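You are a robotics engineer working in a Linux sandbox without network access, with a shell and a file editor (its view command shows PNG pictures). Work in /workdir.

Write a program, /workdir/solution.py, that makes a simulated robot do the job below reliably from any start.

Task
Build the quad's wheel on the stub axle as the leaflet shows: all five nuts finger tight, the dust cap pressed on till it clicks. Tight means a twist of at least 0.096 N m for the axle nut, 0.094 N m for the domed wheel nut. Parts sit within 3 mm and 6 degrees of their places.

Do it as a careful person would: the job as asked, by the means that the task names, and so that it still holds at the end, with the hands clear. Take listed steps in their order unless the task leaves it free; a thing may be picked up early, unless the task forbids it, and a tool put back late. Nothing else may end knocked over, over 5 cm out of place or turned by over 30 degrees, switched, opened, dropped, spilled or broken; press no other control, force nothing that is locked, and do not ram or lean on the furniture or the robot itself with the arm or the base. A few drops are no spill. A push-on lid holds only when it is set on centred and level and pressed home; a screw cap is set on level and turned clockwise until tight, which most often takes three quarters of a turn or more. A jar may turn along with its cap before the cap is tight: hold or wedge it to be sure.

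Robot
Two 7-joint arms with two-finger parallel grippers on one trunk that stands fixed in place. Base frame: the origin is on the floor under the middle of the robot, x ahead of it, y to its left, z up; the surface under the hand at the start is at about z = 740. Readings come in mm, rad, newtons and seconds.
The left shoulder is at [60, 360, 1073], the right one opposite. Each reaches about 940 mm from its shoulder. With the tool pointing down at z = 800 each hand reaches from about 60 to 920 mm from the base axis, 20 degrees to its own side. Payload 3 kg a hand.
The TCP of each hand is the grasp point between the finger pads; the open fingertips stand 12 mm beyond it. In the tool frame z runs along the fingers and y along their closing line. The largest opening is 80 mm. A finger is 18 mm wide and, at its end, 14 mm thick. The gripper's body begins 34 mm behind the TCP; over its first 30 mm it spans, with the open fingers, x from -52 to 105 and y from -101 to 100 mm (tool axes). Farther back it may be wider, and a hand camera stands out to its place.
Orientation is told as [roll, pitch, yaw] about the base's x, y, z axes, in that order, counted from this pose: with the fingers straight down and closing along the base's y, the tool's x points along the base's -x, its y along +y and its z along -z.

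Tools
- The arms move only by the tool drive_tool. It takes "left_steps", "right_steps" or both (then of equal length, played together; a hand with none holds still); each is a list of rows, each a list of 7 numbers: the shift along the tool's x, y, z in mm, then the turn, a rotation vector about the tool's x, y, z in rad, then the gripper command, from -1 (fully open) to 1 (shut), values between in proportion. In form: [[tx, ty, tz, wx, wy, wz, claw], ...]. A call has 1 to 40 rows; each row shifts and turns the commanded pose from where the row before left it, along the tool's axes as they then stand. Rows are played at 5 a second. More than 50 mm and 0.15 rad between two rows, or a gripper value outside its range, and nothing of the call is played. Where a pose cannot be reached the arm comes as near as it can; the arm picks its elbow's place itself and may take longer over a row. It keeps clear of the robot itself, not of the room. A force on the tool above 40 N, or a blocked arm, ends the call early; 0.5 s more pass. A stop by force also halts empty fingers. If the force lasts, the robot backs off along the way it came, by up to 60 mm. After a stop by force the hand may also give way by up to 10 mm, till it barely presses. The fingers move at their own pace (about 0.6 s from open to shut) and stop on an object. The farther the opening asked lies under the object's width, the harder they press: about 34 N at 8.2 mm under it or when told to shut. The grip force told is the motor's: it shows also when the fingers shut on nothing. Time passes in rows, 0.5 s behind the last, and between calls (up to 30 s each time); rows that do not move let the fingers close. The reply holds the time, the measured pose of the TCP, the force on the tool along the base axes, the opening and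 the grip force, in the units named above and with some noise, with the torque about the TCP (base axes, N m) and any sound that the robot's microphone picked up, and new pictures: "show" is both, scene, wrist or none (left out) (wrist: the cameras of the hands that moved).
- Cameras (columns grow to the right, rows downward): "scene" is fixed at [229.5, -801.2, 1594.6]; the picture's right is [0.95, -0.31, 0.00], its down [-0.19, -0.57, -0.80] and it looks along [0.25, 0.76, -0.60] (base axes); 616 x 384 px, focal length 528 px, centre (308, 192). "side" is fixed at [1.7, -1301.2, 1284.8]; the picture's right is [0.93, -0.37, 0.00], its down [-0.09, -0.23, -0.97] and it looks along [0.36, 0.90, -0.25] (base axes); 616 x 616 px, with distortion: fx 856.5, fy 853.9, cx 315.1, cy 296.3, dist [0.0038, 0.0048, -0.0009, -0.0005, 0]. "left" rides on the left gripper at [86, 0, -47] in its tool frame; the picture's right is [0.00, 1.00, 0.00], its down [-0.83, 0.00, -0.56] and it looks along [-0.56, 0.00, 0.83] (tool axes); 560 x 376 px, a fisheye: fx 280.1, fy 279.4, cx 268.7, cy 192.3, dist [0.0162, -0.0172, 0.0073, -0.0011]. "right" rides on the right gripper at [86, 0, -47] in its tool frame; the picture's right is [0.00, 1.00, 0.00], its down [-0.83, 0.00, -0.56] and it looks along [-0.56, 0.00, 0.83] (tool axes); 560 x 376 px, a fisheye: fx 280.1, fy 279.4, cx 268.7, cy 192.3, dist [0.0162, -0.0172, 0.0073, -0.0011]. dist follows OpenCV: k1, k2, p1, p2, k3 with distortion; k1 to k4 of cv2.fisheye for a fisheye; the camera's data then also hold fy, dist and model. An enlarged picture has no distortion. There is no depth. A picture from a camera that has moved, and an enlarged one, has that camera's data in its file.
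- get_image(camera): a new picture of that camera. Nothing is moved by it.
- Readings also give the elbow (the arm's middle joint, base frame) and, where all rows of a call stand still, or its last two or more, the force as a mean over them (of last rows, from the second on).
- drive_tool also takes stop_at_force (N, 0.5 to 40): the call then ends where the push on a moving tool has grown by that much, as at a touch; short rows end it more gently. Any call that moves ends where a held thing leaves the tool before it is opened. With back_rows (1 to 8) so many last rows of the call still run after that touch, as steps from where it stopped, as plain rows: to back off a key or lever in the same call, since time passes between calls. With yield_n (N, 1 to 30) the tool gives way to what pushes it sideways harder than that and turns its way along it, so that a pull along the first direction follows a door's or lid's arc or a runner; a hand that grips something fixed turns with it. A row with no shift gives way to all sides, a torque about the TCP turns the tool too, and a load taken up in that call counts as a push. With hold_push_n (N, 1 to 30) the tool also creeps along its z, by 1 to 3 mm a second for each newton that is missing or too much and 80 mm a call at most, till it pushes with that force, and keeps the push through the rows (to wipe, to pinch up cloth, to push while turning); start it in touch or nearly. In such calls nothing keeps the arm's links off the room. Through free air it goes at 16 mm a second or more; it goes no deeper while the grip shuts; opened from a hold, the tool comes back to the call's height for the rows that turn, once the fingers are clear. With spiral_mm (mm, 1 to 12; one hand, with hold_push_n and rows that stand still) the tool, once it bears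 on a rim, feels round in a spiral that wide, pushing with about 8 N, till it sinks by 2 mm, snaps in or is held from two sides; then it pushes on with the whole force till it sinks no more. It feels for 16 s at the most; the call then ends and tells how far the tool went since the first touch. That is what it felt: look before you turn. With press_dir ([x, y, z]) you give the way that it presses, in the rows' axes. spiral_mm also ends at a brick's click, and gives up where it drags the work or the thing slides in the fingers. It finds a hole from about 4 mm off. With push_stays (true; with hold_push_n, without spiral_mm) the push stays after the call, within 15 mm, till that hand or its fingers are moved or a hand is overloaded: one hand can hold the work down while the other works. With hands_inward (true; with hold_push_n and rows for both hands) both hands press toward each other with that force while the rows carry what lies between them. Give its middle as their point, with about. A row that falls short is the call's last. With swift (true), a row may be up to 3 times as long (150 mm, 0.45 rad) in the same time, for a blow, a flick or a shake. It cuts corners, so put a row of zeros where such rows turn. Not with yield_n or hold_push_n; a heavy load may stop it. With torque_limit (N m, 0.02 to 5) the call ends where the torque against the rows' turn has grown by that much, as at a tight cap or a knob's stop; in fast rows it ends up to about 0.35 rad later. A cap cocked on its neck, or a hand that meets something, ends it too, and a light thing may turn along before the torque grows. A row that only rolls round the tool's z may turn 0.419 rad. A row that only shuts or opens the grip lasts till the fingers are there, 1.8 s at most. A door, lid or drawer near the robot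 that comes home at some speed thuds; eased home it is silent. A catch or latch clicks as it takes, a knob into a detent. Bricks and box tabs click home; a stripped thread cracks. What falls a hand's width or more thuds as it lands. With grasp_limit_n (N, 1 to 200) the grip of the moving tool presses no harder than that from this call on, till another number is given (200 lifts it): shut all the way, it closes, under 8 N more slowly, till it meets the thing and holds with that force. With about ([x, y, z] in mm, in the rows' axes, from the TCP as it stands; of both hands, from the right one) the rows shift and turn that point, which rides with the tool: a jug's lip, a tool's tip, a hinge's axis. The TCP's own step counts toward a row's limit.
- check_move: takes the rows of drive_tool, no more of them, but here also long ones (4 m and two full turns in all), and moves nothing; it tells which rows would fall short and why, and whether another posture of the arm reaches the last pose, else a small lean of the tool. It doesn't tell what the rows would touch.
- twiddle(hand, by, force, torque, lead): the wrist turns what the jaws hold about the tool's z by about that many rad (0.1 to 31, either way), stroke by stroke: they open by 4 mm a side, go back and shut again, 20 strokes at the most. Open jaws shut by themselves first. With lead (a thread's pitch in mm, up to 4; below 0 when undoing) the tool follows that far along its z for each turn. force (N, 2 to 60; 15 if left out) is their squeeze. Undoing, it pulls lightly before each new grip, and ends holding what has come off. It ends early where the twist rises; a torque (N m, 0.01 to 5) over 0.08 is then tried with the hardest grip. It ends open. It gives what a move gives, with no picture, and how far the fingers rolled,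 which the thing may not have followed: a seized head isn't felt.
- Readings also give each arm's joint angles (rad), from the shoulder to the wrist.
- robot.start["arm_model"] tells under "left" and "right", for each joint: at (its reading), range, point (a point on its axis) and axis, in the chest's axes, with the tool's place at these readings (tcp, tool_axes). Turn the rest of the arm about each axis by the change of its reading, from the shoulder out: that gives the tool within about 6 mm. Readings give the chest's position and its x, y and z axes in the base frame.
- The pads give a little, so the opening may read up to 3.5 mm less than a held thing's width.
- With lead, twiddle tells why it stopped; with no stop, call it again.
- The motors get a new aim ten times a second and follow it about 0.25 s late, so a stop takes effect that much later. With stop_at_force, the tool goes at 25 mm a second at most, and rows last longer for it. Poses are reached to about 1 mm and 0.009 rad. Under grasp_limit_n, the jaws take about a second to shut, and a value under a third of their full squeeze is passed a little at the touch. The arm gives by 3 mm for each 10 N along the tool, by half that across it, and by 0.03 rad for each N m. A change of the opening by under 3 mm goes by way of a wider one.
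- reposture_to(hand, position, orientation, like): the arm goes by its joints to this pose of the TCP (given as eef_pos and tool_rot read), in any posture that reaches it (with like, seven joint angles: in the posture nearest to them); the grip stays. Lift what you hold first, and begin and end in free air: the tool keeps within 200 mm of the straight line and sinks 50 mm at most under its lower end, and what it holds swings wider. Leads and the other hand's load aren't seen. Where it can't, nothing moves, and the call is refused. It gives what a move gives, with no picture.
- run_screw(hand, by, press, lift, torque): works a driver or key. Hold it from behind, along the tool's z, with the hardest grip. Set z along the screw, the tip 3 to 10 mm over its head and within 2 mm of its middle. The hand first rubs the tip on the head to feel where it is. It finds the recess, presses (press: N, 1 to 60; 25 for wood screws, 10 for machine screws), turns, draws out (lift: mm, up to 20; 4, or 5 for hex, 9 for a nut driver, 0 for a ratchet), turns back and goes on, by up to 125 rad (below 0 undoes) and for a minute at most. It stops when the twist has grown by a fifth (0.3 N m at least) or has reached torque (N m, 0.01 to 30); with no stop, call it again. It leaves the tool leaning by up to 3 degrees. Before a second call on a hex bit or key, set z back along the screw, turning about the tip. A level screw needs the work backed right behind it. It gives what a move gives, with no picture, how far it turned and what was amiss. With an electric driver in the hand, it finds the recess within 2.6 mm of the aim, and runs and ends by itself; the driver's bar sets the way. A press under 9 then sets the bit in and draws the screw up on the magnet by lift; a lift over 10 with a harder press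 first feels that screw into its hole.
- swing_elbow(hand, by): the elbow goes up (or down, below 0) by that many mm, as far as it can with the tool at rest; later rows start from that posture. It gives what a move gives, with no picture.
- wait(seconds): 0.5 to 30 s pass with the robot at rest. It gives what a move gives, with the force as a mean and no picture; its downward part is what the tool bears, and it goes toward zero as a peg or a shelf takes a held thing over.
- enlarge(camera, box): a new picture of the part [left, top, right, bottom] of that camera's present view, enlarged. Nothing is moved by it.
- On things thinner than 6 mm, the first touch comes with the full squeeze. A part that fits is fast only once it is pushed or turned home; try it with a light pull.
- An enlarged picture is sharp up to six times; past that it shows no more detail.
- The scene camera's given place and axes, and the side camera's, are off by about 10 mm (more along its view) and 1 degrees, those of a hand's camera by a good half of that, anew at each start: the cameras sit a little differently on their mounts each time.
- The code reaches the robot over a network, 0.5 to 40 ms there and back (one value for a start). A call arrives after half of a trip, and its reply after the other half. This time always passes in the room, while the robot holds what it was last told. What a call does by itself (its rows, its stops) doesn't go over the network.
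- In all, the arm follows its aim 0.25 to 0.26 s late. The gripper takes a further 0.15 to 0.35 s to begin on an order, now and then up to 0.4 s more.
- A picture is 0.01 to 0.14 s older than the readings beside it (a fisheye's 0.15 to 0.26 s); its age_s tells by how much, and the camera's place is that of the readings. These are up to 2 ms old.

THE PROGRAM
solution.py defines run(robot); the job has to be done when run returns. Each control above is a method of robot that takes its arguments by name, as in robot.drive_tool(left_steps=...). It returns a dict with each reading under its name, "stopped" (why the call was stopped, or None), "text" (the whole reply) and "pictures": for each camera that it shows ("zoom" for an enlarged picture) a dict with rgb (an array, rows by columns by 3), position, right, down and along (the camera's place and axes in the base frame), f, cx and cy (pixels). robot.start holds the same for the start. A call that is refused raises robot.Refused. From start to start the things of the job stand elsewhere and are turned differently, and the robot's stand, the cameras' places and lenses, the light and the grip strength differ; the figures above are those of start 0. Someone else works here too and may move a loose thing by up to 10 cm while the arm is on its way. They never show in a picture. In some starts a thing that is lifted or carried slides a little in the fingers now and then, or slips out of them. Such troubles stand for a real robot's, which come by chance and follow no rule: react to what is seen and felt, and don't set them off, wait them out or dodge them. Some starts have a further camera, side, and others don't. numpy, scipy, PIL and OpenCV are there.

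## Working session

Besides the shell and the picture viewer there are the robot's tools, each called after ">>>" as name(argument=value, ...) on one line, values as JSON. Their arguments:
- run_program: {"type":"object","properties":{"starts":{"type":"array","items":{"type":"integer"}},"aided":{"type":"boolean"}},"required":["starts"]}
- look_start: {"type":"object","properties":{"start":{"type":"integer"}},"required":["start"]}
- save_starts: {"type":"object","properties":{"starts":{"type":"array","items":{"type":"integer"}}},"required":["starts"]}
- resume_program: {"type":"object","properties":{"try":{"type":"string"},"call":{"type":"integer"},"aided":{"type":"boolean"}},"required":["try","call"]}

Start 0 reads:
t: 0.0
left_eef_pos: [375.1, 380.7, 1082.5]
left_tool_rot: [0.0, 0.0, 0.0]
left_ft_force: [-1.1, -0.1, -1.4]
left_wrist_torque: [0.0, 0.0, -0.02]
left_width: 79.7
left_gripper_force: 0.1
left_joint angles: [-0.054, -0.763, -0.01, 2.723, -0.009, 1.183, -0.058]
left_elbow: [-98.6, 350.0, 1356.7]
right_eef_pos: [539.0, -38.5, 1093.6]
right_tool_rot: [0.0, 0.0, 0.0]
right_ft_force: [-0.2, 0.0, -0.4]
right_wrist_torque: [-0.03, 0.02, -0.01]
right_width: 80.0
right_gripper_force: 0.0
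right_joint angles: [0.511, 0.072, 0.08, 1.922, -0.007, 1.148, 0.595]
right_elbow: [149.1, -301.3, 1381.8]
chest position: [-0.1, -0.1, 1073.1]
chest axes: [[1.0, 0.0, 0.0], [0.0, 1.0, 0.0], [0.0, 0.0, 1.0]]
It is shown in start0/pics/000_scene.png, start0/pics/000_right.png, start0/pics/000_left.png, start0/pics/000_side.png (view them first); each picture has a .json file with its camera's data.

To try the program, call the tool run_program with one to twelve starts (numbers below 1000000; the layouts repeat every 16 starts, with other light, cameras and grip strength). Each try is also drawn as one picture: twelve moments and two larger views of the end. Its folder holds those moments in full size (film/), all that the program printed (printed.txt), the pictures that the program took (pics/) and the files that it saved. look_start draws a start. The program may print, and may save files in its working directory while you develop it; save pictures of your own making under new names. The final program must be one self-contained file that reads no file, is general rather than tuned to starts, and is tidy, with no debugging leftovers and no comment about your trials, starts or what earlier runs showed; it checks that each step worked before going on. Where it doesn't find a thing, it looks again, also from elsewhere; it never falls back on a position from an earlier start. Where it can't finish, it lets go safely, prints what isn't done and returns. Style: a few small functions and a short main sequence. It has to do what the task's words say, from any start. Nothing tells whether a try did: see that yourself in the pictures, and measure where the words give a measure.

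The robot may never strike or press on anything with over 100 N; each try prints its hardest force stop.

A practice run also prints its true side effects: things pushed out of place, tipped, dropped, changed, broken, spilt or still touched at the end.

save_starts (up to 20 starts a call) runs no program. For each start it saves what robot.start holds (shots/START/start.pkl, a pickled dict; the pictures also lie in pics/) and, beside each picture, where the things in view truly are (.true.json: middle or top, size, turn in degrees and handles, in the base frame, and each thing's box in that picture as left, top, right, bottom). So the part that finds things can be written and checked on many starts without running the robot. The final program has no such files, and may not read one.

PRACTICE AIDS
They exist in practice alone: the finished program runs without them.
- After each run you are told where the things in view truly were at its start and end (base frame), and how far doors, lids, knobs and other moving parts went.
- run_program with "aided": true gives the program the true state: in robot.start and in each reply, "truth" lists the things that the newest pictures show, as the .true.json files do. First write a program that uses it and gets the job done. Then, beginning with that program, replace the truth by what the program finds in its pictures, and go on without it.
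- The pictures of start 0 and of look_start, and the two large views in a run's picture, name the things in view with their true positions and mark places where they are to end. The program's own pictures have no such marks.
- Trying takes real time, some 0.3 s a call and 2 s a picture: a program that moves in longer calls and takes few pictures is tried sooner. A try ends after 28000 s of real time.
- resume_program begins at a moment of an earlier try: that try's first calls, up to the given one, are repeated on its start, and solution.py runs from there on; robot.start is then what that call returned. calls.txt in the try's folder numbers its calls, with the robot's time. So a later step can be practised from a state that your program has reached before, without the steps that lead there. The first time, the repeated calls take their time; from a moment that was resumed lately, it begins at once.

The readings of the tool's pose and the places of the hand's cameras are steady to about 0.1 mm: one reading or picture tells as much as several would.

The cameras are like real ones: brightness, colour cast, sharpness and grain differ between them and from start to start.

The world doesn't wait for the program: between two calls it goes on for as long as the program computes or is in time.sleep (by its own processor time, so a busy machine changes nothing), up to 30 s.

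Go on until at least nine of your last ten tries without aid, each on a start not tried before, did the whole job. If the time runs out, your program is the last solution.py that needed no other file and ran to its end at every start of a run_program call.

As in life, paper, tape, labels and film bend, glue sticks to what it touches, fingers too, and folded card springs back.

```bash
cd /workdir; ls -laR . | head -50; cat start0/pics/*.json; nproc; free -g; python3 -c "import cv2, scipy, numpy; print(cv2.__version__, scipy.__version__, numpy.__version__)"
```

```text
.:
total 16
drwxr-xr-x  4 agent agent 4096 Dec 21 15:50 .
drwxr-xr-x 22 root  root  4096 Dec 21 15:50 ..
drwxr-xr-x  2 agent agent 4096 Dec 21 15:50 pics
drwxr-xr-x  3 agent agent 4096 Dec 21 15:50 start0

./pics:
total 8
drwxr-xr-x 2 agent agent 4096 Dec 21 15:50 .
drwxr-xr-x 4 agent agent 4096 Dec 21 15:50 ..

./start0:
total 12
drwxr-xr-x 3 agent agent 4096 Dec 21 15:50 .
drwxr-xr-x 4 agent agent 4096 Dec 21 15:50 ..
drwxr-xr-x 2 agent agent 4096 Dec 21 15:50 pics

./start0/pics:
total 1420
drwxr-xr-x 2 agent agent   4096 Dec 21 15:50 .
drwxr-xr-x 3 agent agent   4096 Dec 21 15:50 ..
-rw-r--r-- 1 agent agent    271 Jan  1  1970 000_left.json
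-rw-r--r-- 1 agent agent 276172 Jan  1  1970 000_left.png
-rw-r--r-- 1 agent agent    269 Jan  1  1970 000_right.json
-rw-r--r-- 1 agent agent 312345 Jan  1  1970 000_right.png
-rw-r--r-- 1 agent agent    197 Jan  1  1970 000_scene.json
-rw-r--r-- 1 agent agent 349699 Jan  1  1970 000_scene.png
-rw-r--r-- 1 agent agent    275 Jan  1  1970 000_side.json
-rw-r--r-- 1 agent agent 482729 Jan  1  1970 000_side.png
{"position": [289.1, 380.0, 1129.7], "right": [0.0002, 1.0, -0.0013], "down": [0.8265, 0.0006, 0.5628], "along": [0.5628, -0.0012, -0.8265], "f": 280.1, "cx": 268.7, "cy": 192.3, "fy": 279.4, "dist": [0.0162, -0.0172, 0.0073, -0.0011], "model": "fisheye", "age_s": 0.244}{"position": [453.8, -38.4, 1141.5], "right": [-0.0, 1.0, -0.0014], "down": [0.8265, 0.0008, 0.5629], "along": [0.5629, -0.0011, -0.8265], "f": 280.1, "cx": 268.7, "cy": 192.3, "fy": 279.4, "dist": [0.0162, -0.0172, 0.0073, -0.0011], "model": "fisheye", "age_s": 0.241}{"position": [229.5, -801.2, 1594.6], "right": [0.9491, -0.3149, 0.0], "down": [-0.1884, -0.5678, -0.8013], "along": [0.2523, 0.7606, -0.5982], "f": 527.5, "cx": 308.0, "cy": 192.0, "age_s": 0.035}{"position": [1.7, -1301.2, 1284.8], "right": [0.9303, -0.3668, 0.0], "down": [-0.0919, -0.2332, -0.9681], "along": [0.3551, 0.9006, -0.2507], "f": 856.5, "cx": 315.1, "cy": 296.3, "fy": 853.9, "dist": [0.0038, 0.0048, -0.0009, -0.0005, 0], "model": "radial", "age_s": 0.054}2
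               total        used        free      shared  buff/cache   available
Mem:               3           0           3           0           0           3
Swap:              0           0           0
4.12.0 1.16.1 2.3.5
```

View /workdir/start0/pics/000_scene.png

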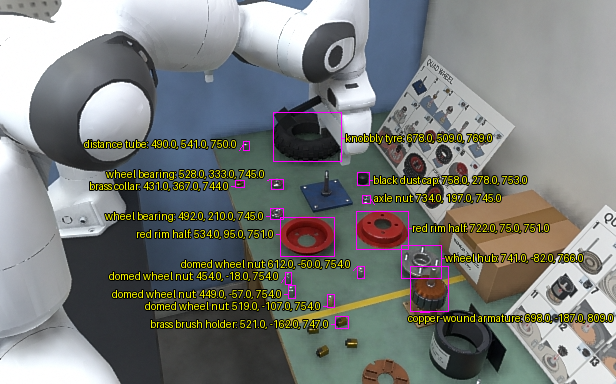

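View /workdir/start0/pics/000_right.png

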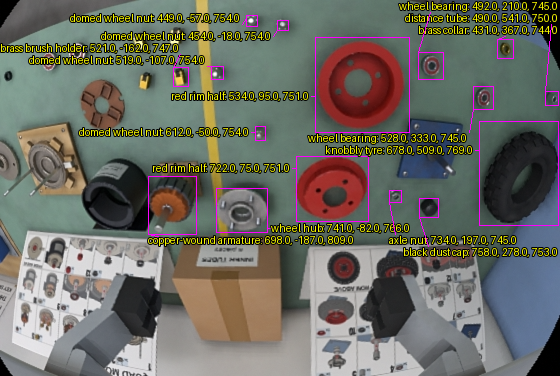

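View /workdir/start0/pics/000_left.png

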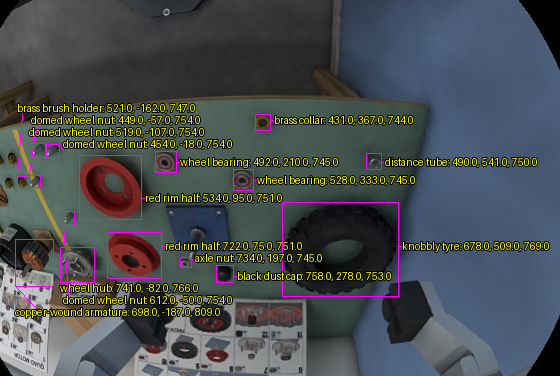

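View /workdir/start0/pics/000_side.png

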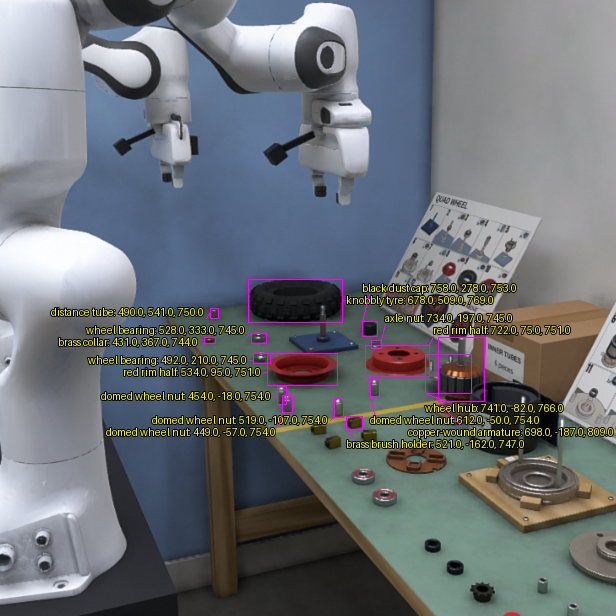

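>>> save_starts(starts=[0,1,2,3,4,5,6,7,8,9,10,11,12,13,14,15])

```text
shots/0: start.pkl, pics/000_scene.true.json, pics/000_right.true.json, pics/000_left.true.json, pics/000_side.true.json
shots/1: start.pkl, 
shots/2: start.pkl, pics/000_scene.true.json, pics/000_right.true.json, pics/000_left.true.json, pics/000_side.true.json
shots/3: start.pkl, pics/000_scene.true.json, pics/000_right.true.json, pics/000_left.true.json, pics/000_side.true.json
shots/4: start.pkl, pics/000_scene.true.json, pics/000_right.true.json, pics/000_left.true.json, pics/000_side.true.json
shots/5: start.pkl, pics/000_scene.true.json, pics/000_right.true.json, pics/000_left.true.json, pics/000_side.true.json
shots/6: start.pkl, 
shots/7: start.pkl, pics/000_scene.true.json, pics/000_right.true.json, pics/000_left.true.json, pics/000_side.true.json
shots/8: start.pkl, pics/000_scene.true.json, pics/000_right.true.json, pics/000_left.true.json, pics/000_side.true.json
shots/9: start.pkl, 
shots/10: start.pkl, pics/000_scene.true.json, pics/000_right.true.json, pics/000_left.true.json, pics/000_side.true.json
shots/11: start.pkl, pics/000_scene.true.json, pics/000_right.true.json, pics/000_left.true.json, pics/000_side.true.json
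shots/12: start.pkl, 
shots/13: start.pkl, pics/000_scene.true.json, pics/000_right.true.json, pics/000_left.true.json, pics/000_side.true.json
shots/14: start.pkl, 
shots/15: start.pkl, pics/000_scene.true.json, pics/000_right.true.json, pics/000_left.true.json, pics/000_side.true.json
```

```bash
cd /workdir; ls -R shots | head -80; for f in shots/0/pics/*.true.json; do echo $f; cat $f; echo; done; python3 -c "
import pickle
d=pickle.load(open('shots/0/start.pkl','rb'))
for k,v in d.items():
    if k!='pictures': print(k, v)
for k,v in d['pictures'].items(): print(k, {a:(b if a!='rgb' else b.shape) for a,b in v.items()})
"
```

```text
shots:
0
1
10
11
12
13
14
15
2
3
4
5
6
7
8
9

shots/0:
pics
start.pkl

shots/0/pics:
000_left.json
000_left.png
000_left.true.json
000_right.json
000_right.png
000_right.true.json
000_scene.json
000_scene.png
000_scene.true.json
000_side.json
000_side.png
000_side.true.json

shots/1:
pics
start.pkl

shots/1/pics:
000_left.json
000_left.png
000_right.json
000_right.png
000_scene.json
000_scene.png
000_side.json
000_side.png

shots/10:
pics
start.pkl

shots/10/pics:
000_left.json
000_left.png
000_left.true.json
000_right.json
000_right.png
000_right.true.json
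000_scene.json
000_scene.png
000_scene.true.json
000_side.json
000_side.png
000_side.true.json

shots/11:
pics
start.pkl

shots/11/pics:
000_left.json
000_left.png
000_left.true.json
000_right.json
000_right.png
000_right.true.json
000_scene.json
shots/0/pics/000_left.true.json
{"time_s": 0.0, "things": [{"name": "brass collar", "centre": [431.0, 367.0, 744.0], "size": [21.0, 22.0, 8.0], "yaw": 159.0, "tilt": 0, "foot_top_z": [740.0, 748.0], "box": [255, 114, 270, 130]}, {"name": "distance tube", "centre": [490.0, 541.0, 750.0], "size": [17.0, 18.0, 20.0], "yaw": -158.0, "tilt": 0, "foot_top_z": [740.0, 760.0], "box": [366, 153, 381, 169]}, {"name": "wheel bearing", "centre": [492.0, 210.0, 745.0], "size": [31.0, 31.0, 10.0], "yaw": -63.0, "tilt": 0, "foot_top_z": [740.0, 750.0], "box": [155, 151, 176, 172]}, {"name": "wheel bearing", "centre": [528.0, 333.0, 745.0], "size": [31.0, 31.0, 10.0], "yaw": 34.0, "tilt": 0, "foot_top_z": [740.0, 750.0], "box": [233, 169, 253, 190]}, {"name": "wheel hub", "centre": [741.0, -82.0, 766.0], "size": [83.0, 83.0, 53.0], "yaw": 13.0, "tilt": 0, "foot_top_z": [740.0, 793.0], "box": [60, 247, 94, 282]}, {"name": "red rim half", "centre": [722.0, 75.0, 751.0], "size": [126.0, 126.0, 22.0], "yaw": -69.0, "tilt": 180, "foot_top_z": [740.0, 762.0], "box": [107, 232, 161, 278]}, {"name": "red rim half", "centre": [534.0, 95.0, 751.0], "size": [126.0, 126.0, 22.0], "yaw": 162.0, "tilt": 0, "foot_top_z": [740.0, 762.0], "box": [79, 155, 141, 219]}, {"name": "knobbly tyre", "centre": [678.0, 509.0, 769.0], "size": [212.0, 212.0, 58.0], "yaw": -23.0, "tilt": 0, "foot_top_z": [740.0, 798.0], "box": [282, 202, 398, 296]}, {"name": "axle nut", "centre": [734.0, 197.0, 745.0], "size": [19.0, 20.0, 10.0], "yaw": -86.0, "tilt": 0, "foot_top_z": [740.0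, 750.0], "box": [180, 257, 191, 267]}, {"name": "domed wheel nut", "centre": [454.0, -18.0, 754.0], "size": [13.0, 15.0, 28.0], "yaw": -3.0, "tilt": 0, "foot_top_z": [740.0, 768.0], "box": [46, 144, 59, 157]}, {"name": "domed wheel nut", "centre": [519.0, -107.0, 754.0], "size": [13.0, 15.0, 28.0], "yaw": 13.0, "tilt": 0, "foot_top_z": [740.0, 768.0], "box": [29, 175, 40, 187]}, {"name": "domed wheel nut", "centre": [449.0, -57.0, 754.0], "size": [13.0, 15.0, 28.0], "yaw": -112.0, "tilt": 0, "foot_top_z": [740.0, 768.0], "box": [31, 143, 45, 157]}, {"name": "domed wheel nut", "centre": [612.0, -50.0, 754.0], "size": [13.0, 15.0, 28.0], "yaw": 119.0, "tilt": 0, "foot_top_z": [740.0, 768.0], "box": [63, 211, 74, 225]}, {"name": "black dust cap", "centre": [758.0, 278.0, 753.0], "size": [32.0, 32.0, 26.0], "yaw": -7.0, "tilt": 0, "foot_top_z": [740.0, 766.0], "box": [216, 265, 233, 282]}, {"name": "copper-wound armature", "centre": [698.0, -187.0, 809.0], "size": [70.0, 70.0, 126.0], "yaw": -90.0, "tilt": 0, "foot_top_z": [746.0, 872.0], "box": [15, 239, 53, 286]}, {"name": "brass brush holder", "centre": [521.0, -162.0, 747.0], "size": [24.0, 12.0, 15.0], "yaw": 5.0, "tilt": 0, "foot_top_z": [740.0, 755.0], "box": [17, 176, 27, 189]}]}
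shots/0/pics/000_right.true.json
{"time_s": 0.0, "things": [{"name": "brass collar", "centre": [431.0, 367.0, 744.0], "size": [21.0, 22.0, 8.0], "yaw": 159.0, "tilt": 0, "foot_top_z": [740.0, 748.0], "box": [497, 39, 513, 58]}, {"name": "distance tube", "centre": [490.0, 541.0, 750.0], "size": [17.0, 18.0, 20.0], "yaw": -158.0, "tilt": 0, "foot_top_z": [740.0, 760.0], "box": [545, 91, 558, 105]}, {"name": "wheel bearing", "centre": [492.0, 210.0, 745.0], "size": [31.0, 31.0, 10.0], "yaw": -63.0, "tilt": 0, "foot_top_z": [740.0, 750.0], "box": [418, 52, 443, 79]}, {"name": "wheel bearing", "centre": [528.0, 333.0, 745.0], "size": [31.0, 31.0, 10.0], "yaw": 34.0, "tilt": 0, "foot_top_z": [740.0, 750.0], "box": [473, 86, 493, 109]}, {"name": "wheel hub", "centre": [741.0, -82.0, 766.0], "size": [83.0, 83.0, 53.0], "yaw": 13.0, "tilt": 0, "foot_top_z": [740.0, 793.0], "box": [216, 188, 267, 232]}, {"name": "red rim half", "centre": [722.0, 75.0, 751.0], "size": [126.0, 126.0, 22.0], "yaw": -69.0, "tilt": 180, "foot_top_z": [740.0, 762.0], "box": [296, 156, 368, 221]}, {"name": "red rim half", "centre": [534.0, 95.0, 751.0], "size": [126.0, 126.0, 22.0], "yaw": 162.0, "tilt": 0, "foot_top_z": [740.0, 762.0], "box": [315, 37, 409, 132]}, {"name": "knobbly tyre", "centre": [678.0, 509.0, 769.0], "size": [212.0, 212.0, 58.0], "yaw": -23.0, "tilt": 0, "foot_top_z": [740.0, 798.0], "box": [479, 121, 558, 225]}, {"name": "axle nut", "centre": [734.0, 197.0, 745.0], "size": [19.0, 20.0, 10.0], "yaw": -86.0, "tilt": 0, "foot_top_z": [740.0, 750.0], "box": [389, 190, 401, 202]}, {"name": "domed wheel nut", "centre": [454.0, -18.0, 754.0], "size": [13.0, 15.0, 28.0], "yaw": -3.0, "tilt": 0, "foot_top_z": [740.0, 768.0], "box": [277, 20, 288, 30]}, {"name": "domed wheel nut", "centre":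 [519.0, -107.0, 754.0], "size": [13.0, 15.0, 28.0], "yaw": 13.0, "tilt": 0, "foot_top_z": [740.0, 768.0], "box": [211, 66, 223, 79]}, {"name": "domed wheel nut", "centre": [449.0, -57.0, 754.0], "size": [13.0, 15.0, 28.0], "yaw": -112.0, "tilt": 0, "foot_top_z": [740.0, 768.0], "box": [246, 15, 257, 26]}, {"name": "domed wheel nut", "centre": [612.0, -50.0, 754.0], "size": [13.0, 15.0, 28.0], "yaw": 119.0, "tilt": 0, "foot_top_z": [740.0, 768.0], "box": [255, 126, 265, 140]}, {"name": "black dust cap", "centre": [758.0, 278.0, 753.0], "size": [32.0, 32.0, 26.0], "yaw": -7.0, "tilt": 0, "foot_top_z": [740.0, 766.0], "box": [419, 198, 438, 217]}, {"name": "copper-wound armature", "centre": [698.0, -187.0, 809.0], "size": [70.0, 70.0, 126.0], "yaw": -90.0, "tilt": 0, "foot_top_z": [746.0, 872.0], "box": [148, 176, 196, 234]}, {"name": "brass brush holder", "centre": [521.0, -162.0, 747.0], "size": [24.0, 12.0, 15.0], "yaw": 5.0, "tilt": 0, "foot_top_z": [740.0, 755.0], "box": [173, 67, 188, 86]}]}
shots/0/pics/000_scene.true.json
{"time_s": 0.0, "things": [{"name": "brass collar", "centre": [431.0, 367.0, 744.0], "size": [21.0, 22.0, 8.0], "yaw": 159.0, "tilt": 0, "foot_top_z": [740.0, 748.0], "box": [235, 180, 244, 187]}, {"name": "distance tube", "centre": [490.0, 541.0, 750.0], "size": [17.0, 18.0, 20.0], "yaw": -158.0, "tilt": 0, "foot_top_z": [740.0, 760.0], "box": [243, 141, 249, 150]}, {"name": "wheel bearing", "centre": [492.0, 210.0, 745.0], "size": [31.0, 31.0, 10.0], "yaw": -63.0, "tilt": 0, "foot_top_z": [740.0, 750.0], "box": [270, 208, 283, 219]}, {"name": "wheel bearing", "centre": [528.0, 333.0, 745.0], "size": [31.0, 31.0, 10.0], "yaw": 34.0, "tilt": 0, "foot_top_z": [740.0, 750.0], "box": [271, 179, 283, 189]}, {"name": "wheel hub", "centre": [741.0, -82.0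, 766.0], "size": [83.0, 83.0, 53.0], "yaw": 13.0, "tilt": 0, "foot_top_z": [740.0, 793.0], "box": [401, 245, 441, 278]}, {"name": "red rim half", "centre": [722.0, 75.0, 751.0], "size": [126.0, 126.0, 22.0], "yaw": -69.0, "tilt": 180, "foot_top_z": [740.0, 762.0], "box": [356, 211, 408, 249]}, {"name": "red rim half", "centre": [534.0, 95.0, 751.0], "size": [126.0, 126.0, 22.0], "yaw": 162.0, "tilt": 0, "foot_top_z": [740.0, 762.0], "box": [280, 217, 334, 256]}, {"name": "knobbly tyre", "centre": [678.0, 509.0, 769.0], "size": [212.0, 212.0, 58.0], "yaw": -23.0, "tilt": 0, "foot_top_z": [740.0, 798.0], "box": [273, 112, 341, 161]}, {"name": "axle nut", "centre": [734.0, 197.0, 745.0], "size": [19.0, 20.0, 10.0], "yaw": -86.0, "tilt": 0, "foot_top_z": [740.0, 750.0], "box": [362, 195, 370, 203]}, {"name": "domed wheel nut", "centre": [454.0, -18.0, 754.0], "size": [13.0, 15.0, 28.0], "yaw": -3.0, "tilt": 0, "foot_top_z": [740.0, 768.0], "box": [285, 272, 291, 284]}, {"name": "domed wheel nut", "centre": [519.0, -107.0, 754.0], "size": [13.0, 15.0, 28.0], "yaw": 13.0, "tilt": 0, "foot_top_z": [740.0, 768.0], "box": [327, 294, 334, 307]}, {"name": "domed wheel nut", "centre": [449.0, -57.0, 754.0], "size": [13.0, 15.0, 28.0], "yaw": -112.0, "tilt": 0, "foot_top_z": [740.0, 768.0], "box": [288, 285, 295, 298]}, {"name": "domed wheel nut", "centre": [612.0, -50.0, 754.0], "size": [13.0, 15.0, 28.0], "yaw": 119.0, "tilt": 0, "foot_top_z": [740.0, 768.0], "box": [357, 266, 364, 278]}, {"name": "black dust cap", "centre": [758.0, 278.0, 753.0], "size": [32.0, 32.0, 26.0], "yaw": -7.0, "tilt": 0, "foot_top_z": [740.0, 766.0], "box": [357, 172, 369, 185]}, {"name": "copper-wound armature", "centre": [698.0, -187.0, 809.0], "size": [70.0, 70.0, 126.0], "yaw": -90.0, "tilt": 0, "foot_top_z":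 [746.0, 872.0], "box": [410, 266, 448, 311]}, {"name": "brass brush holder", "centre": [521.0, -162.0, 747.0], "size": [24.0, 12.0, 15.0], "yaw": 5.0, "tilt": 0, "foot_top_z": [740.0, 755.0], "box": [335, 316, 348, 328]}]}
shots/0/pics/000_side.true.json
{"time_s": 0.0, "things": [{"name": "brass collar", "centre": [431.0, 367.0, 744.0], "size": [21.0, 22.0, 8.0], "yaw": 159.0, "tilt": 0, "foot_top_z": [740.0, 748.0], "box": [204, 337, 215, 343]}, {"name": "distance tube", "centre": [490.0, 541.0, 750.0], "size": [17.0, 18.0, 20.0], "yaw": -158.0, "tilt": 0, "foot_top_z": [740.0, 760.0], "box": [210, 308, 218, 318]}, {"name": "wheel bearing", "centre": [492.0, 210.0, 745.0], "size": [31.0, 31.0, 10.0], "yaw": -63.0, "tilt": 0, "foot_top_z": [740.0, 750.0], "box": [253, 353, 270, 363]}, {"name": "wheel bearing", "centre": [528.0, 333.0, 745.0], "size": [31.0, 31.0, 10.0], "yaw": 34.0, "tilt": 0, "foot_top_z": [740.0, 750.0], "box": [251, 333, 266, 343]}, {"name": "wheel hub", "centre": [741.0, -82.0, 766.0], "size": [83.0, 83.0, 53.0], "yaw": 13.0, "tilt": 0, "foot_top_z": [740.0, 793.0], "box": [425, 354, 471, 393]}, {"name": "red rim half", "centre": [722.0, 75.0, 751.0], "size": [126.0, 126.0, 22.0], "yaw": -69.0, "tilt": 180, "foot_top_z": [740.0, 762.0], "box": [365, 345, 429, 376]}, {"name": "red rim half", "centre": [534.0, 95.0, 751.0], "size": [126.0, 126.0, 22.0], "yaw": 162.0, "tilt": 0, "foot_top_z": [740.0, 762.0], "box": [267, 353, 337, 385]}, {"name": "knobbly tyre", "centre": [678.0, 509.0, 769.0], "size": [212.0, 212.0, 58.0], "yaw": -23.0, "tilt": 0, "foot_top_z": [740.0, 798.0], "box": [248, 279, 342, 322]}, {"name": "axle nut", "centre": [734.0, 197.0, 745.0], "size": [19.0, 20.0, 10.0], "yaw": -86.0, "tilt": 0, "foot_top_z": [740.0, 750.0], "box": [371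, 340, 381, 348]}, {"name": "domed wheel nut", "centre": [454.0, -18.0, 754.0], "size": [13.0, 15.0, 28.0], "yaw": -3.0, "tilt": 0, "foot_top_z": [740.0, 768.0], "box": [277, 386, 286, 404]}, {"name": "domed wheel nut", "centre": [519.0, -107.0, 754.0], "size": [13.0, 15.0, 28.0], "yaw": 13.0, "tilt": 0, "foot_top_z": [740.0, 768.0], "box": [334, 398, 343, 417]}, {"name": "domed wheel nut", "centre": [449.0, -57.0, 754.0], "size": [13.0, 15.0, 28.0], "yaw": -112.0, "tilt": 0, "foot_top_z": [740.0, 768.0], "box": [282, 395, 292, 412]}, {"name": "domed wheel nut", "centre": [612.0, -50.0, 754.0], "size": [13.0, 15.0, 28.0], "yaw": 119.0, "tilt": 0, "foot_top_z": [740.0, 768.0], "box": [370, 379, 379, 396]}, {"name": "black dust cap", "centre": [758.0, 278.0, 753.0], "size": [32.0, 32.0, 26.0], "yaw": -7.0, "tilt": 0, "foot_top_z": [740.0, 766.0], "box": [362, 321, 377, 336]}, {"name": "copper-wound armature", "centre": [698.0, -187.0, 809.0], "size": [70.0, 70.0, 126.0], "yaw": -90.0, "tilt": 0, "foot_top_z": [746.0, 872.0], "box": [438, 337, 484, 401]}, {"name": "brass brush holder", "centre": [521.0, -162.0, 747.0], "size": [24.0, 12.0, 15.0], "yaw": 5.0, "tilt": 0, "foot_top_z": [740.0, 755.0], "box": [346, 416, 362, 429]}]}
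stopped None
text t: 0.0
left_eef_pos: [375.1, 380.7, 1082.5]
left_tool_rot: [0.0, 0.0, 0.0]
left_ft_force: [-1.1, -0.1, -1.4]
left_wrist_torque: [0.0, 0.0, -0.02]
left_width: 79.7
left_gripper_force: 0.1
left_joint angles: [-0.054, -0.763, -0.01, 2.723, -0.009, 1.183, -0.058]
left_elbow: [-98.6, 350.0, 1356.7]
right_eef_pos: [539.0, -38.5, 1093.6]
right_tool_rot: [0.0, 0.0, 0.0]
right_ft_force: [-0.2, 0.0, -0.4]
right_wrist_torque: [-0.03, 0.02, -0.01]
right_width: 80.0
right_gripper_force: 0.0
right_joint angles: [0.511, 0.072, 0.08, 1.922, -0.007, 1.148, 0.595]
right_elbow: [149.1, -301.3, 1381.8]
chest position: [-0.1, -0.1, 1073.1]
chest axes: [[1.0, 0.0, 0.0], [0.0, 1.0, 0.0], [0.0, 0.0, 1.0]]
t 0.0
left_eef_pos [375.1, 380.7, 1082.5]
left_tool_rot [0.0, 0.0, 0.0]
left_ft_force [-1.1, -0.1, -1.4]
left_wrist_torque [0.0, 0.0, -0.02]
left_width 79.7
left_gripper_force 0.1
left_joint angles [-0.054, -0.763, -0.01, 2.723, -0.009, 1.183, -0.058]
left_elbow [-98.6, 350.0, 1356.7]
right_eef_pos [539.0, -38.5, 1093.6]
right_tool_rot [0.0, 0.0, 0.0]
right_ft_force [-0.2, 0.0, -0.4]
right_wrist_torque [-0.03, 0.02, -0.01]
right_width 80.0
right_gripper_force 0.0
right_joint angles [0.511, 0.072, 0.08, 1.922, -0.007, 1.148, 0.595]
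right_elbow [149.1, -301.3, 1381.8]
chest position [-0.1, -0.1, 1073.1]
chest axes [[1.0, 0.0, 0.0], [0.0, 1.0, 0.0], [0.0, 0.0, 1.0]]
arm_model {'left': {'at': [-0.05358, -0.76323, -0.01065, 2.72236, -0.00785, 1.18246, -0.05829], 'range': [[-2.86234, 2.86234], [-1.72788, 1.72788], [-2.86234, 2.86234], [0.10472, 3.03687], [-2.86234, 2.86234], [-0.57596, 3.12414], [-3.64774, 2.07694]], 'point': [[60.0, 360.0, 0.0], [60.0, 360.0, 0.0], [-158.1, 348.3, 228.3], [-98.7, 352.4, 285.4], [287.3, 375.5, 216.3], [287.3, 375.5, 216.3], [375.2, 380.7, 109.3]], 'axis': [[0.0, 0.0, -1.0], [-0.0536, 0.9986, 0.0], [0.6903, 0.0371, -0.7226], [-0.0613, 0.9981, -0.0073], [-0.924, -0.0539, 0.3786], [-0.0583, 0.9983, 0.0], [0.0, 0.0, 1.0]], 'slides': [False, False, False, False, False, False, False], 'tcp': [375.2, 380.7, 9.3], 'tool_axes': [[-1.0, 0.0, 0.0], [0.0, 1.0, 0.0], [0.0, 0.0, -1.0]]}, 'right': {'at': [0.51225, 0.07138, 0.08098, 1.92126, -0.00628, 1.14912, 0.59551], 'range': [[-2.86234, 2.86234], [-1.72788, 1.72788], [-2.86234, 2.86234], [0.10472, 3.03687], [-2.86234, 2.86234], [-0.57596, 3.12414], [-3.64774, 2.07694]], 'point': [[60.0, -360.0, 0.0], [60.0, -360.0, 0.0], [79.6, -349.0, 315.2], [147.9, -302.9, 309.3], [466.1, -87.8, 227.4], [466.1, -87.8, 227.4], [539.0, -38.5, 120.5]], 'axis': [[0.0, 0.0, 1.0], [-0.4901, 0.8716, 0.0], [0.0621, 0.0349, 0.9975], [-0.5589, 0.8292, 0.0058], [0.7553, 0.5119, -0.4093], [-0.5611, 0.8278, 0.0], [0.0, 0.0, -1.0]], 'slides': [False, False, False, False, False, False, False], 'tcp': [539.0, -38.5, 20.5], 'tool_axes': [[-1.0, -0.0001, 0.0], [-0.0001, 1.0, 0.0], [0.0, 0.0, -1.0]]}}
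scene {'position': array([ 229.5, -801.2, 1594.6]), 'right': array([ 0.9491, -0.3149,  0.    ]), 'down': array([-0.1884, -0.5678, -0.8013]), 'along': array([ 0.2523,  0.7606, -0.5982]), 'f': 527.5, 'cx': 308.0, 'cy': 192.0, 'age_s': 0.035, 'rgb': (384, 616, 3)}
right {'position': array([ 453.8,  -38.4, 1141.5]), 'right': array([-0.    ,  1.    , -0.0014]), 'down': array([8.265e-01, 8.000e-04, 5.629e-01]), 'along': array([ 0.5629, -0.0011, -0.8265]), 'f': 280.1, 'cx': 268.7, 'cy': 192.3, 'fy': 279.4, 'dist': array([ 0.0162, -0.0172,  0.0073, -0.0011]), 'model': 'fisheye', 'age_s': 0.241, 'rgb': (376, 560, 3)}
left {'position': array([ 289.1,  380. , 1129.7]), 'right': array([ 2.0e-04,  1.0e+00, -1.3e-03]), 'down': array([8.265e-01, 6.000e-04, 5.628e-01]), 'along': array([ 0.5628, -0.0012, -0.8265]), 'f': 280.1, 'cx': 268.7, 'cy': 192.3, 'fy': 279.4, 'dist': array([ 0.0162, -0.0172,  0.0073, -0.0011]), 'model': 'fisheye', 'age_s': 0.244, 'rgb': (376, 560, 3)}
side {'position': array([    1.7, -1301.2,  1284.8]), 'right': array([ 0.9303, -0.3668,  0.    ]), 'down': array([-0.0919, -0.2332, -0.9681]), 'along': array([ 0.3551,  0.9006, -0.2507]), 'f': 856.5, 'cx': 315.1, 'cy': 296.3, 'fy': 853.9, 'dist': array([ 0.0038,  0.0048, -0.0009, -0.0005,  0.    ]), 'model': 'radial', 'age_s': 0.054, 'rgb': (616, 616, 3)}
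```

```bash
cd /workdir; cat > solution.py <<'EOF'
import numpy as np
def run(robot):
    print(robot.start.keys())
    r = robot.enlarge(camera="scene", box=[370, 50, 520, 220])
    print(r["text"]); print({k:(v if k!='rgb' else v.shape) for k,v in r["pictures"]["zoom"].items()})
    r = robot.enlarge(camera="side", box=[385, 185, 545, 345])
    print(r["text"])
    r = robot.enlarge(camera="right", box=[300, 230, 490, 376])
    print({k:(v if k!='rgb' else v.shape) for k,v in r["pictures"]["zoom"].items()})
    # left hand toward the leaflet
    rows = [[-25,-12,0,0,0,0,-1]]*10
    r = robot.drive_tool(left_steps=rows, show="wrist")
    print(r["text"])
    rows = [[0,0,5,0,-0.05,0,-1]]*6
    r = robot.drive_tool(left_steps=rows, show="wrist")
    print(r["text"])
    r = robot.enlarge(camera="left", box=[130, 50, 410, 330])
    print(r["text"])
EOF
```

```text
(no output)
```

>>> run_program(starts=[0], aided=true)

```text
start 0: the program ran to its end; ended at 5 s after 6 calls; force stops 0; side effects: none; picture: runs/002_start0/film.png
truly, at the start (base frame, mm): brass collar middle [431.0, 367.0, 744.0], turned 159.0 degrees; distance tube middle [490.0, 541.0, 750.0], turned -158.0 degrees; wheel bearing middle [492.0, 210.0, 745.0], turned -63.0 degrees; wheel bearing middle [528.0, 333.0, 745.0], turned 34.0 degrees; wheel hub middle [741.0, -82.0, 766.0], turned 13.0 degrees; red rim half middle [722.0, 75.0, 751.0], turned -69.0 degrees; red rim half middle [534.0, 95.0, 751.0], turned 162.0 degrees; knobbly tyre middle [678.0, 509.0, 769.0], turned -23.0 degrees; axle nut middle [734.0, 197.0, 745.0], turned -86.0 degrees; domed wheel nut middle [454.0, -18.0, 754.0], turned -3.0 degrees; domed wheel nut middle [519.0, -107.0, 754.0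], turned 13.0 degrees; domed wheel nut middle [449.0, -57.0, 754.0], turned -112.0 degrees; domed wheel nut middle [612.0, -50.0, 754.0], turned 119.0 degrees; black dust cap middle [758.0, 278.0, 753.0], turned -7.0 degrees; copper-wound armature middle [698.0, -187.0, 809.0], turned -90.0 degrees; brass brush holder middle [521.0, -162.0, 747.0], turned 5.0 degrees
truly, at the end (base frame, mm): brass collar middle [431.0, 367.0, 744.0], turned 159.0 degrees; distance tube middle [490.0, 541.0, 750.0], turned -158.0 degrees; wheel bearing middle [492.0, 210.0, 745.0], turned -63.0 degrees; wheel bearing middle [528.0, 333.0, 745.0], turned 34.0 degrees; wheel hub middle [741.0, -82.0, 766.0], turned 13.0 degrees; red rim half middle [722.0, 75.0, 751.0], turned -69.0 degrees; red rim half middle [534.0, 95.0, 751.0], turned 162.0 degrees; knobbly tyre middle [678.0, 509.0, 769.0], turned -23.0 degrees; axle nut middle [734.0, 197.0, 745.0], turned -86.0 degrees; domed wheel nut middle [454.0, -18.0, 754.0], turned -3.0 degrees; domed wheel nut middle [519.0, -107.0, 754.0], turned 13.0 degrees; domed wheel nut middle [449.0, -57.0, 754.0], turned -112.0 degrees; domed wheel nut middle [612.0, -50.0, 754.0], turned 119.0 degrees; black dust cap middle [758.0, 278.0, 753.0], turned -7.0 degrees; copper-wound armature middle [698.0, -187.0, 809.0], turned -90.0 degrees; brass brush holder middle [521.0, -162.0, 747.0], turned 5.0 degrees
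ist_torque', 'left_width', 'left_gripper_force', 'left_joint angles', 'left_elbow', 'right_eef_pos', 'right_tool_rot', 'right_ft_force', 'right_wrist_torque', 'right_width', 'right_gripper_force', 'right_joint angles', 'right_elbow', 'chest position', 'chest axes', 'truth', 'pictures', 'arm_model'])
2.26 times; it has an f, cx and cy of its own
{'position': array([ 229.5, -801.2, 1594.6]), 'right': array([ 0.9491, -0.3149,  0.    ]), 'down': array([-0.1884, -0.5678, -0.8013]), 'along': array([ 0.2523,  0.7606, -0.5982]), 'f': 1191.6, 'cx': -1.5, 'cy': 320.8, 'age_s': 0.034, 'rgb': (384, 616, 3)}
3.84 times; it has an f, cx and cy of its own
{'position': array([ 453.8,  -38.3, 1141.6]), 'right': array([-1.0e-04,  1.0e+00, -1.3e-03]), 'down': array([8.264e-01, 8.000e-04, 5.631e-01]), 'along': array([ 0.5631, -0.0011, -0.8264]), 'f': 488.6, 'cx': -55.3, 'cy': -9.4, 'age_s': 0.247, 'rgb': (560, 560, 3)}
t: 2.7
left_eef_pos: [623.1, 263.5, 1081.6]
left_tool_rot: [0.002, 0.002, 0.0]
left_ft_force: [-0.7, 0.0, 0.3]
left_wrist_torque: [-0.01, -0.01, -0.02]
left_width: 79.7
left_gripper_force: 0.0
left_joint angles: [0.031, 0.065, 0.143, 1.96, -0.01, 1.121, 0.178]
left_elbow: [160.6, 345.6, 1383.1]
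right_eef_pos: [538.8, -38.4, 1093.7]
right_tool_rot: [0.0, 0.0, 0.0]
right_ft_force: [-0.1, 0.3, 0.2]
right_wrist_torque: [-0.02, -0.02, -0.01]
right_width: 80.0
right_gripper_force: 0.0
right_joint angles: [0.511, 0.072, 0.08, 1.922, -0.007, 1.148, 0.595]
right_elbow: [149.1, -301.3, 1381.8]
left joints allow a turn about the tool's z of: [3.84, -1.745]
chest position: [-0.3, 0.0, 1073.1]
chest axes: [[1.0, -0.0001, 0.0002], [0.0001, 1.0, -0.0001], [-0.0002, 0.0001, 1.0]]
t: 4.5
left_eef_pos: [628.3, 260.0, 1052.9]
left_tool_rot: [-0.002, -0.302, 0.002]
left_ft_force: [0.0, -1.2, 0.4]
left_wrist_torque: [-0.01, -0.02, -0.02]
left_width: 79.7
left_gripper_force: 0.1
left_joint angles: [0.037, -0.019, 0.145, 2.238, -0.084, 0.628, 0.244]
left_elbow: [134.4, 345.7, 1391.1]
right_eef_pos: [538.9, -38.5, 1093.6]
right_tool_rot: [0.0, 0.0, 0.0]
right_ft_force: [-0.6, 0.5, -0.3]
right_wrist_torque: [0.02, 0.0, 0.05]
right_width: 80.0
right_gripper_force: 0.0
right_joint angles: [0.511, 0.072, 0.08, 1.922, -0.007, 1.148, 0.595]
right_elbow: [149.1, -301.3, 1381.8]
left joints allow a turn about the tool's z of: [3.84, -1.745]
chest position: [-0.2, -0.1, 1073.1]
chest axes: [[1.0, 0.0, 0.0001], [0.0, 1.0, 0.0], [-0.0001, 0.0, 1.0]]
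1.66 times; it has an f, cx and cy of its own
```

```bash
cd /workdir; ls -R runs/002_start0; cat runs/002_start0/calls.txt; head -c 1500 runs/002_start0/printed.txt
```

```text
runs/002_start0:
calls.txt
film
film.png
pics
printed.txt
solution.py

runs/002_start0/film:
00_0s.png
01_0s.png
02_0s.png
03_0s.png
04_0s.png
05_0s.png
06_5s.png
07_5s.png
08_5s.png
09_5s.png
10_5s.png
11_5s.png

runs/002_start0/pics:
000_left.json
000_left.png
000_right.json
000_right.png
000_scene.json
000_scene.png
000_side.json
000_side.png
001_zoom.json
001_zoom.png
002_zoom.json
002_zoom.png
003_zoom.json
003_zoom.png
004_left.json
004_left.png
005_left.json
005_left.png
006_zoom.json
006_zoom.png
1 0.1 s enlarge
2 0.1 s enlarge
3 0.1 s enlarge
4 2.7 s drive_tool
5 4.5 s drive_tool
6 4.5 s enlarge
dict_keys(['stopped', 'text', 't', 'left_eef_pos', 'left_tool_rot', 'left_ft_force', 'left_wrist_torque', 'left_width', 'left_gripper_force', 'left_joint angles', 'left_elbow', 'right_eef_pos', 'right_tool_rot', 'right_ft_force', 'right_wrist_torque', 'right_width', 'right_gripper_force', 'right_joint angles', 'right_elbow', 'chest position', 'chest axes', 'truth', 'pictures', 'arm_model'])
2.26 times; it has an f, cx and cy of its own
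{'position': array([ 229.5, -801.2, 1594.6]), 'right': array([ 0.9491, -0.3149,  0.    ]), 'down': array([-0.1884, -0.5678, -0.8013]), 'along': array([ 0.2523,  0.7606, -0.5982]), 'f': 1191.6, 'cx': -1.5, 'cy': 320.8, 'age_s': 0.034, 'rgb': (384, 616, 3)}
3.84 times; it has an f, cx and cy of its own
{'position': array([ 453.8,  -38.3, 1141.6]), 'right': array([-1.0e-04,  1.0e+00, -1.3e-03]), 'down': array([8.264e-01, 8.000e-04, 5.631e-01]), 'along': array([ 0.5631, -0.0011, -0.8264]), 'f': 488.6, 'cx': -55.3, 'cy': -9.4, 'age_s': 0.247, 'rgb': (560, 560, 3)}
t: 2.7
left_eef_pos: [623.1, 263.5, 1081.6]
left_tool_rot: [0.002, 0.002, 0.0]
left_ft_force: [-0.7, 0.0, 0.3]
left_wrist_torque: [-0.01, -0.01, -0.02]
left_width: 79.7
left_gripper_force: 0.0
left_joint angles: [0.031, 0.065, 0.143, 1.96, -0.01, 1.121, 0.178]
left_elbow: [160.6, 345.6, 1383.1]
right_eef_pos: [538.8, -38.4, 1093.7]
right_tool_rot: [0.0, 0.0, 0.0]
right_ft_force: [-0.1, 0.3, 0.2]
right_wrist_torque: [-0.02, -0.02, -0.01]
right_width: 80.0
right_gripper_force: 0.0
right_join
```

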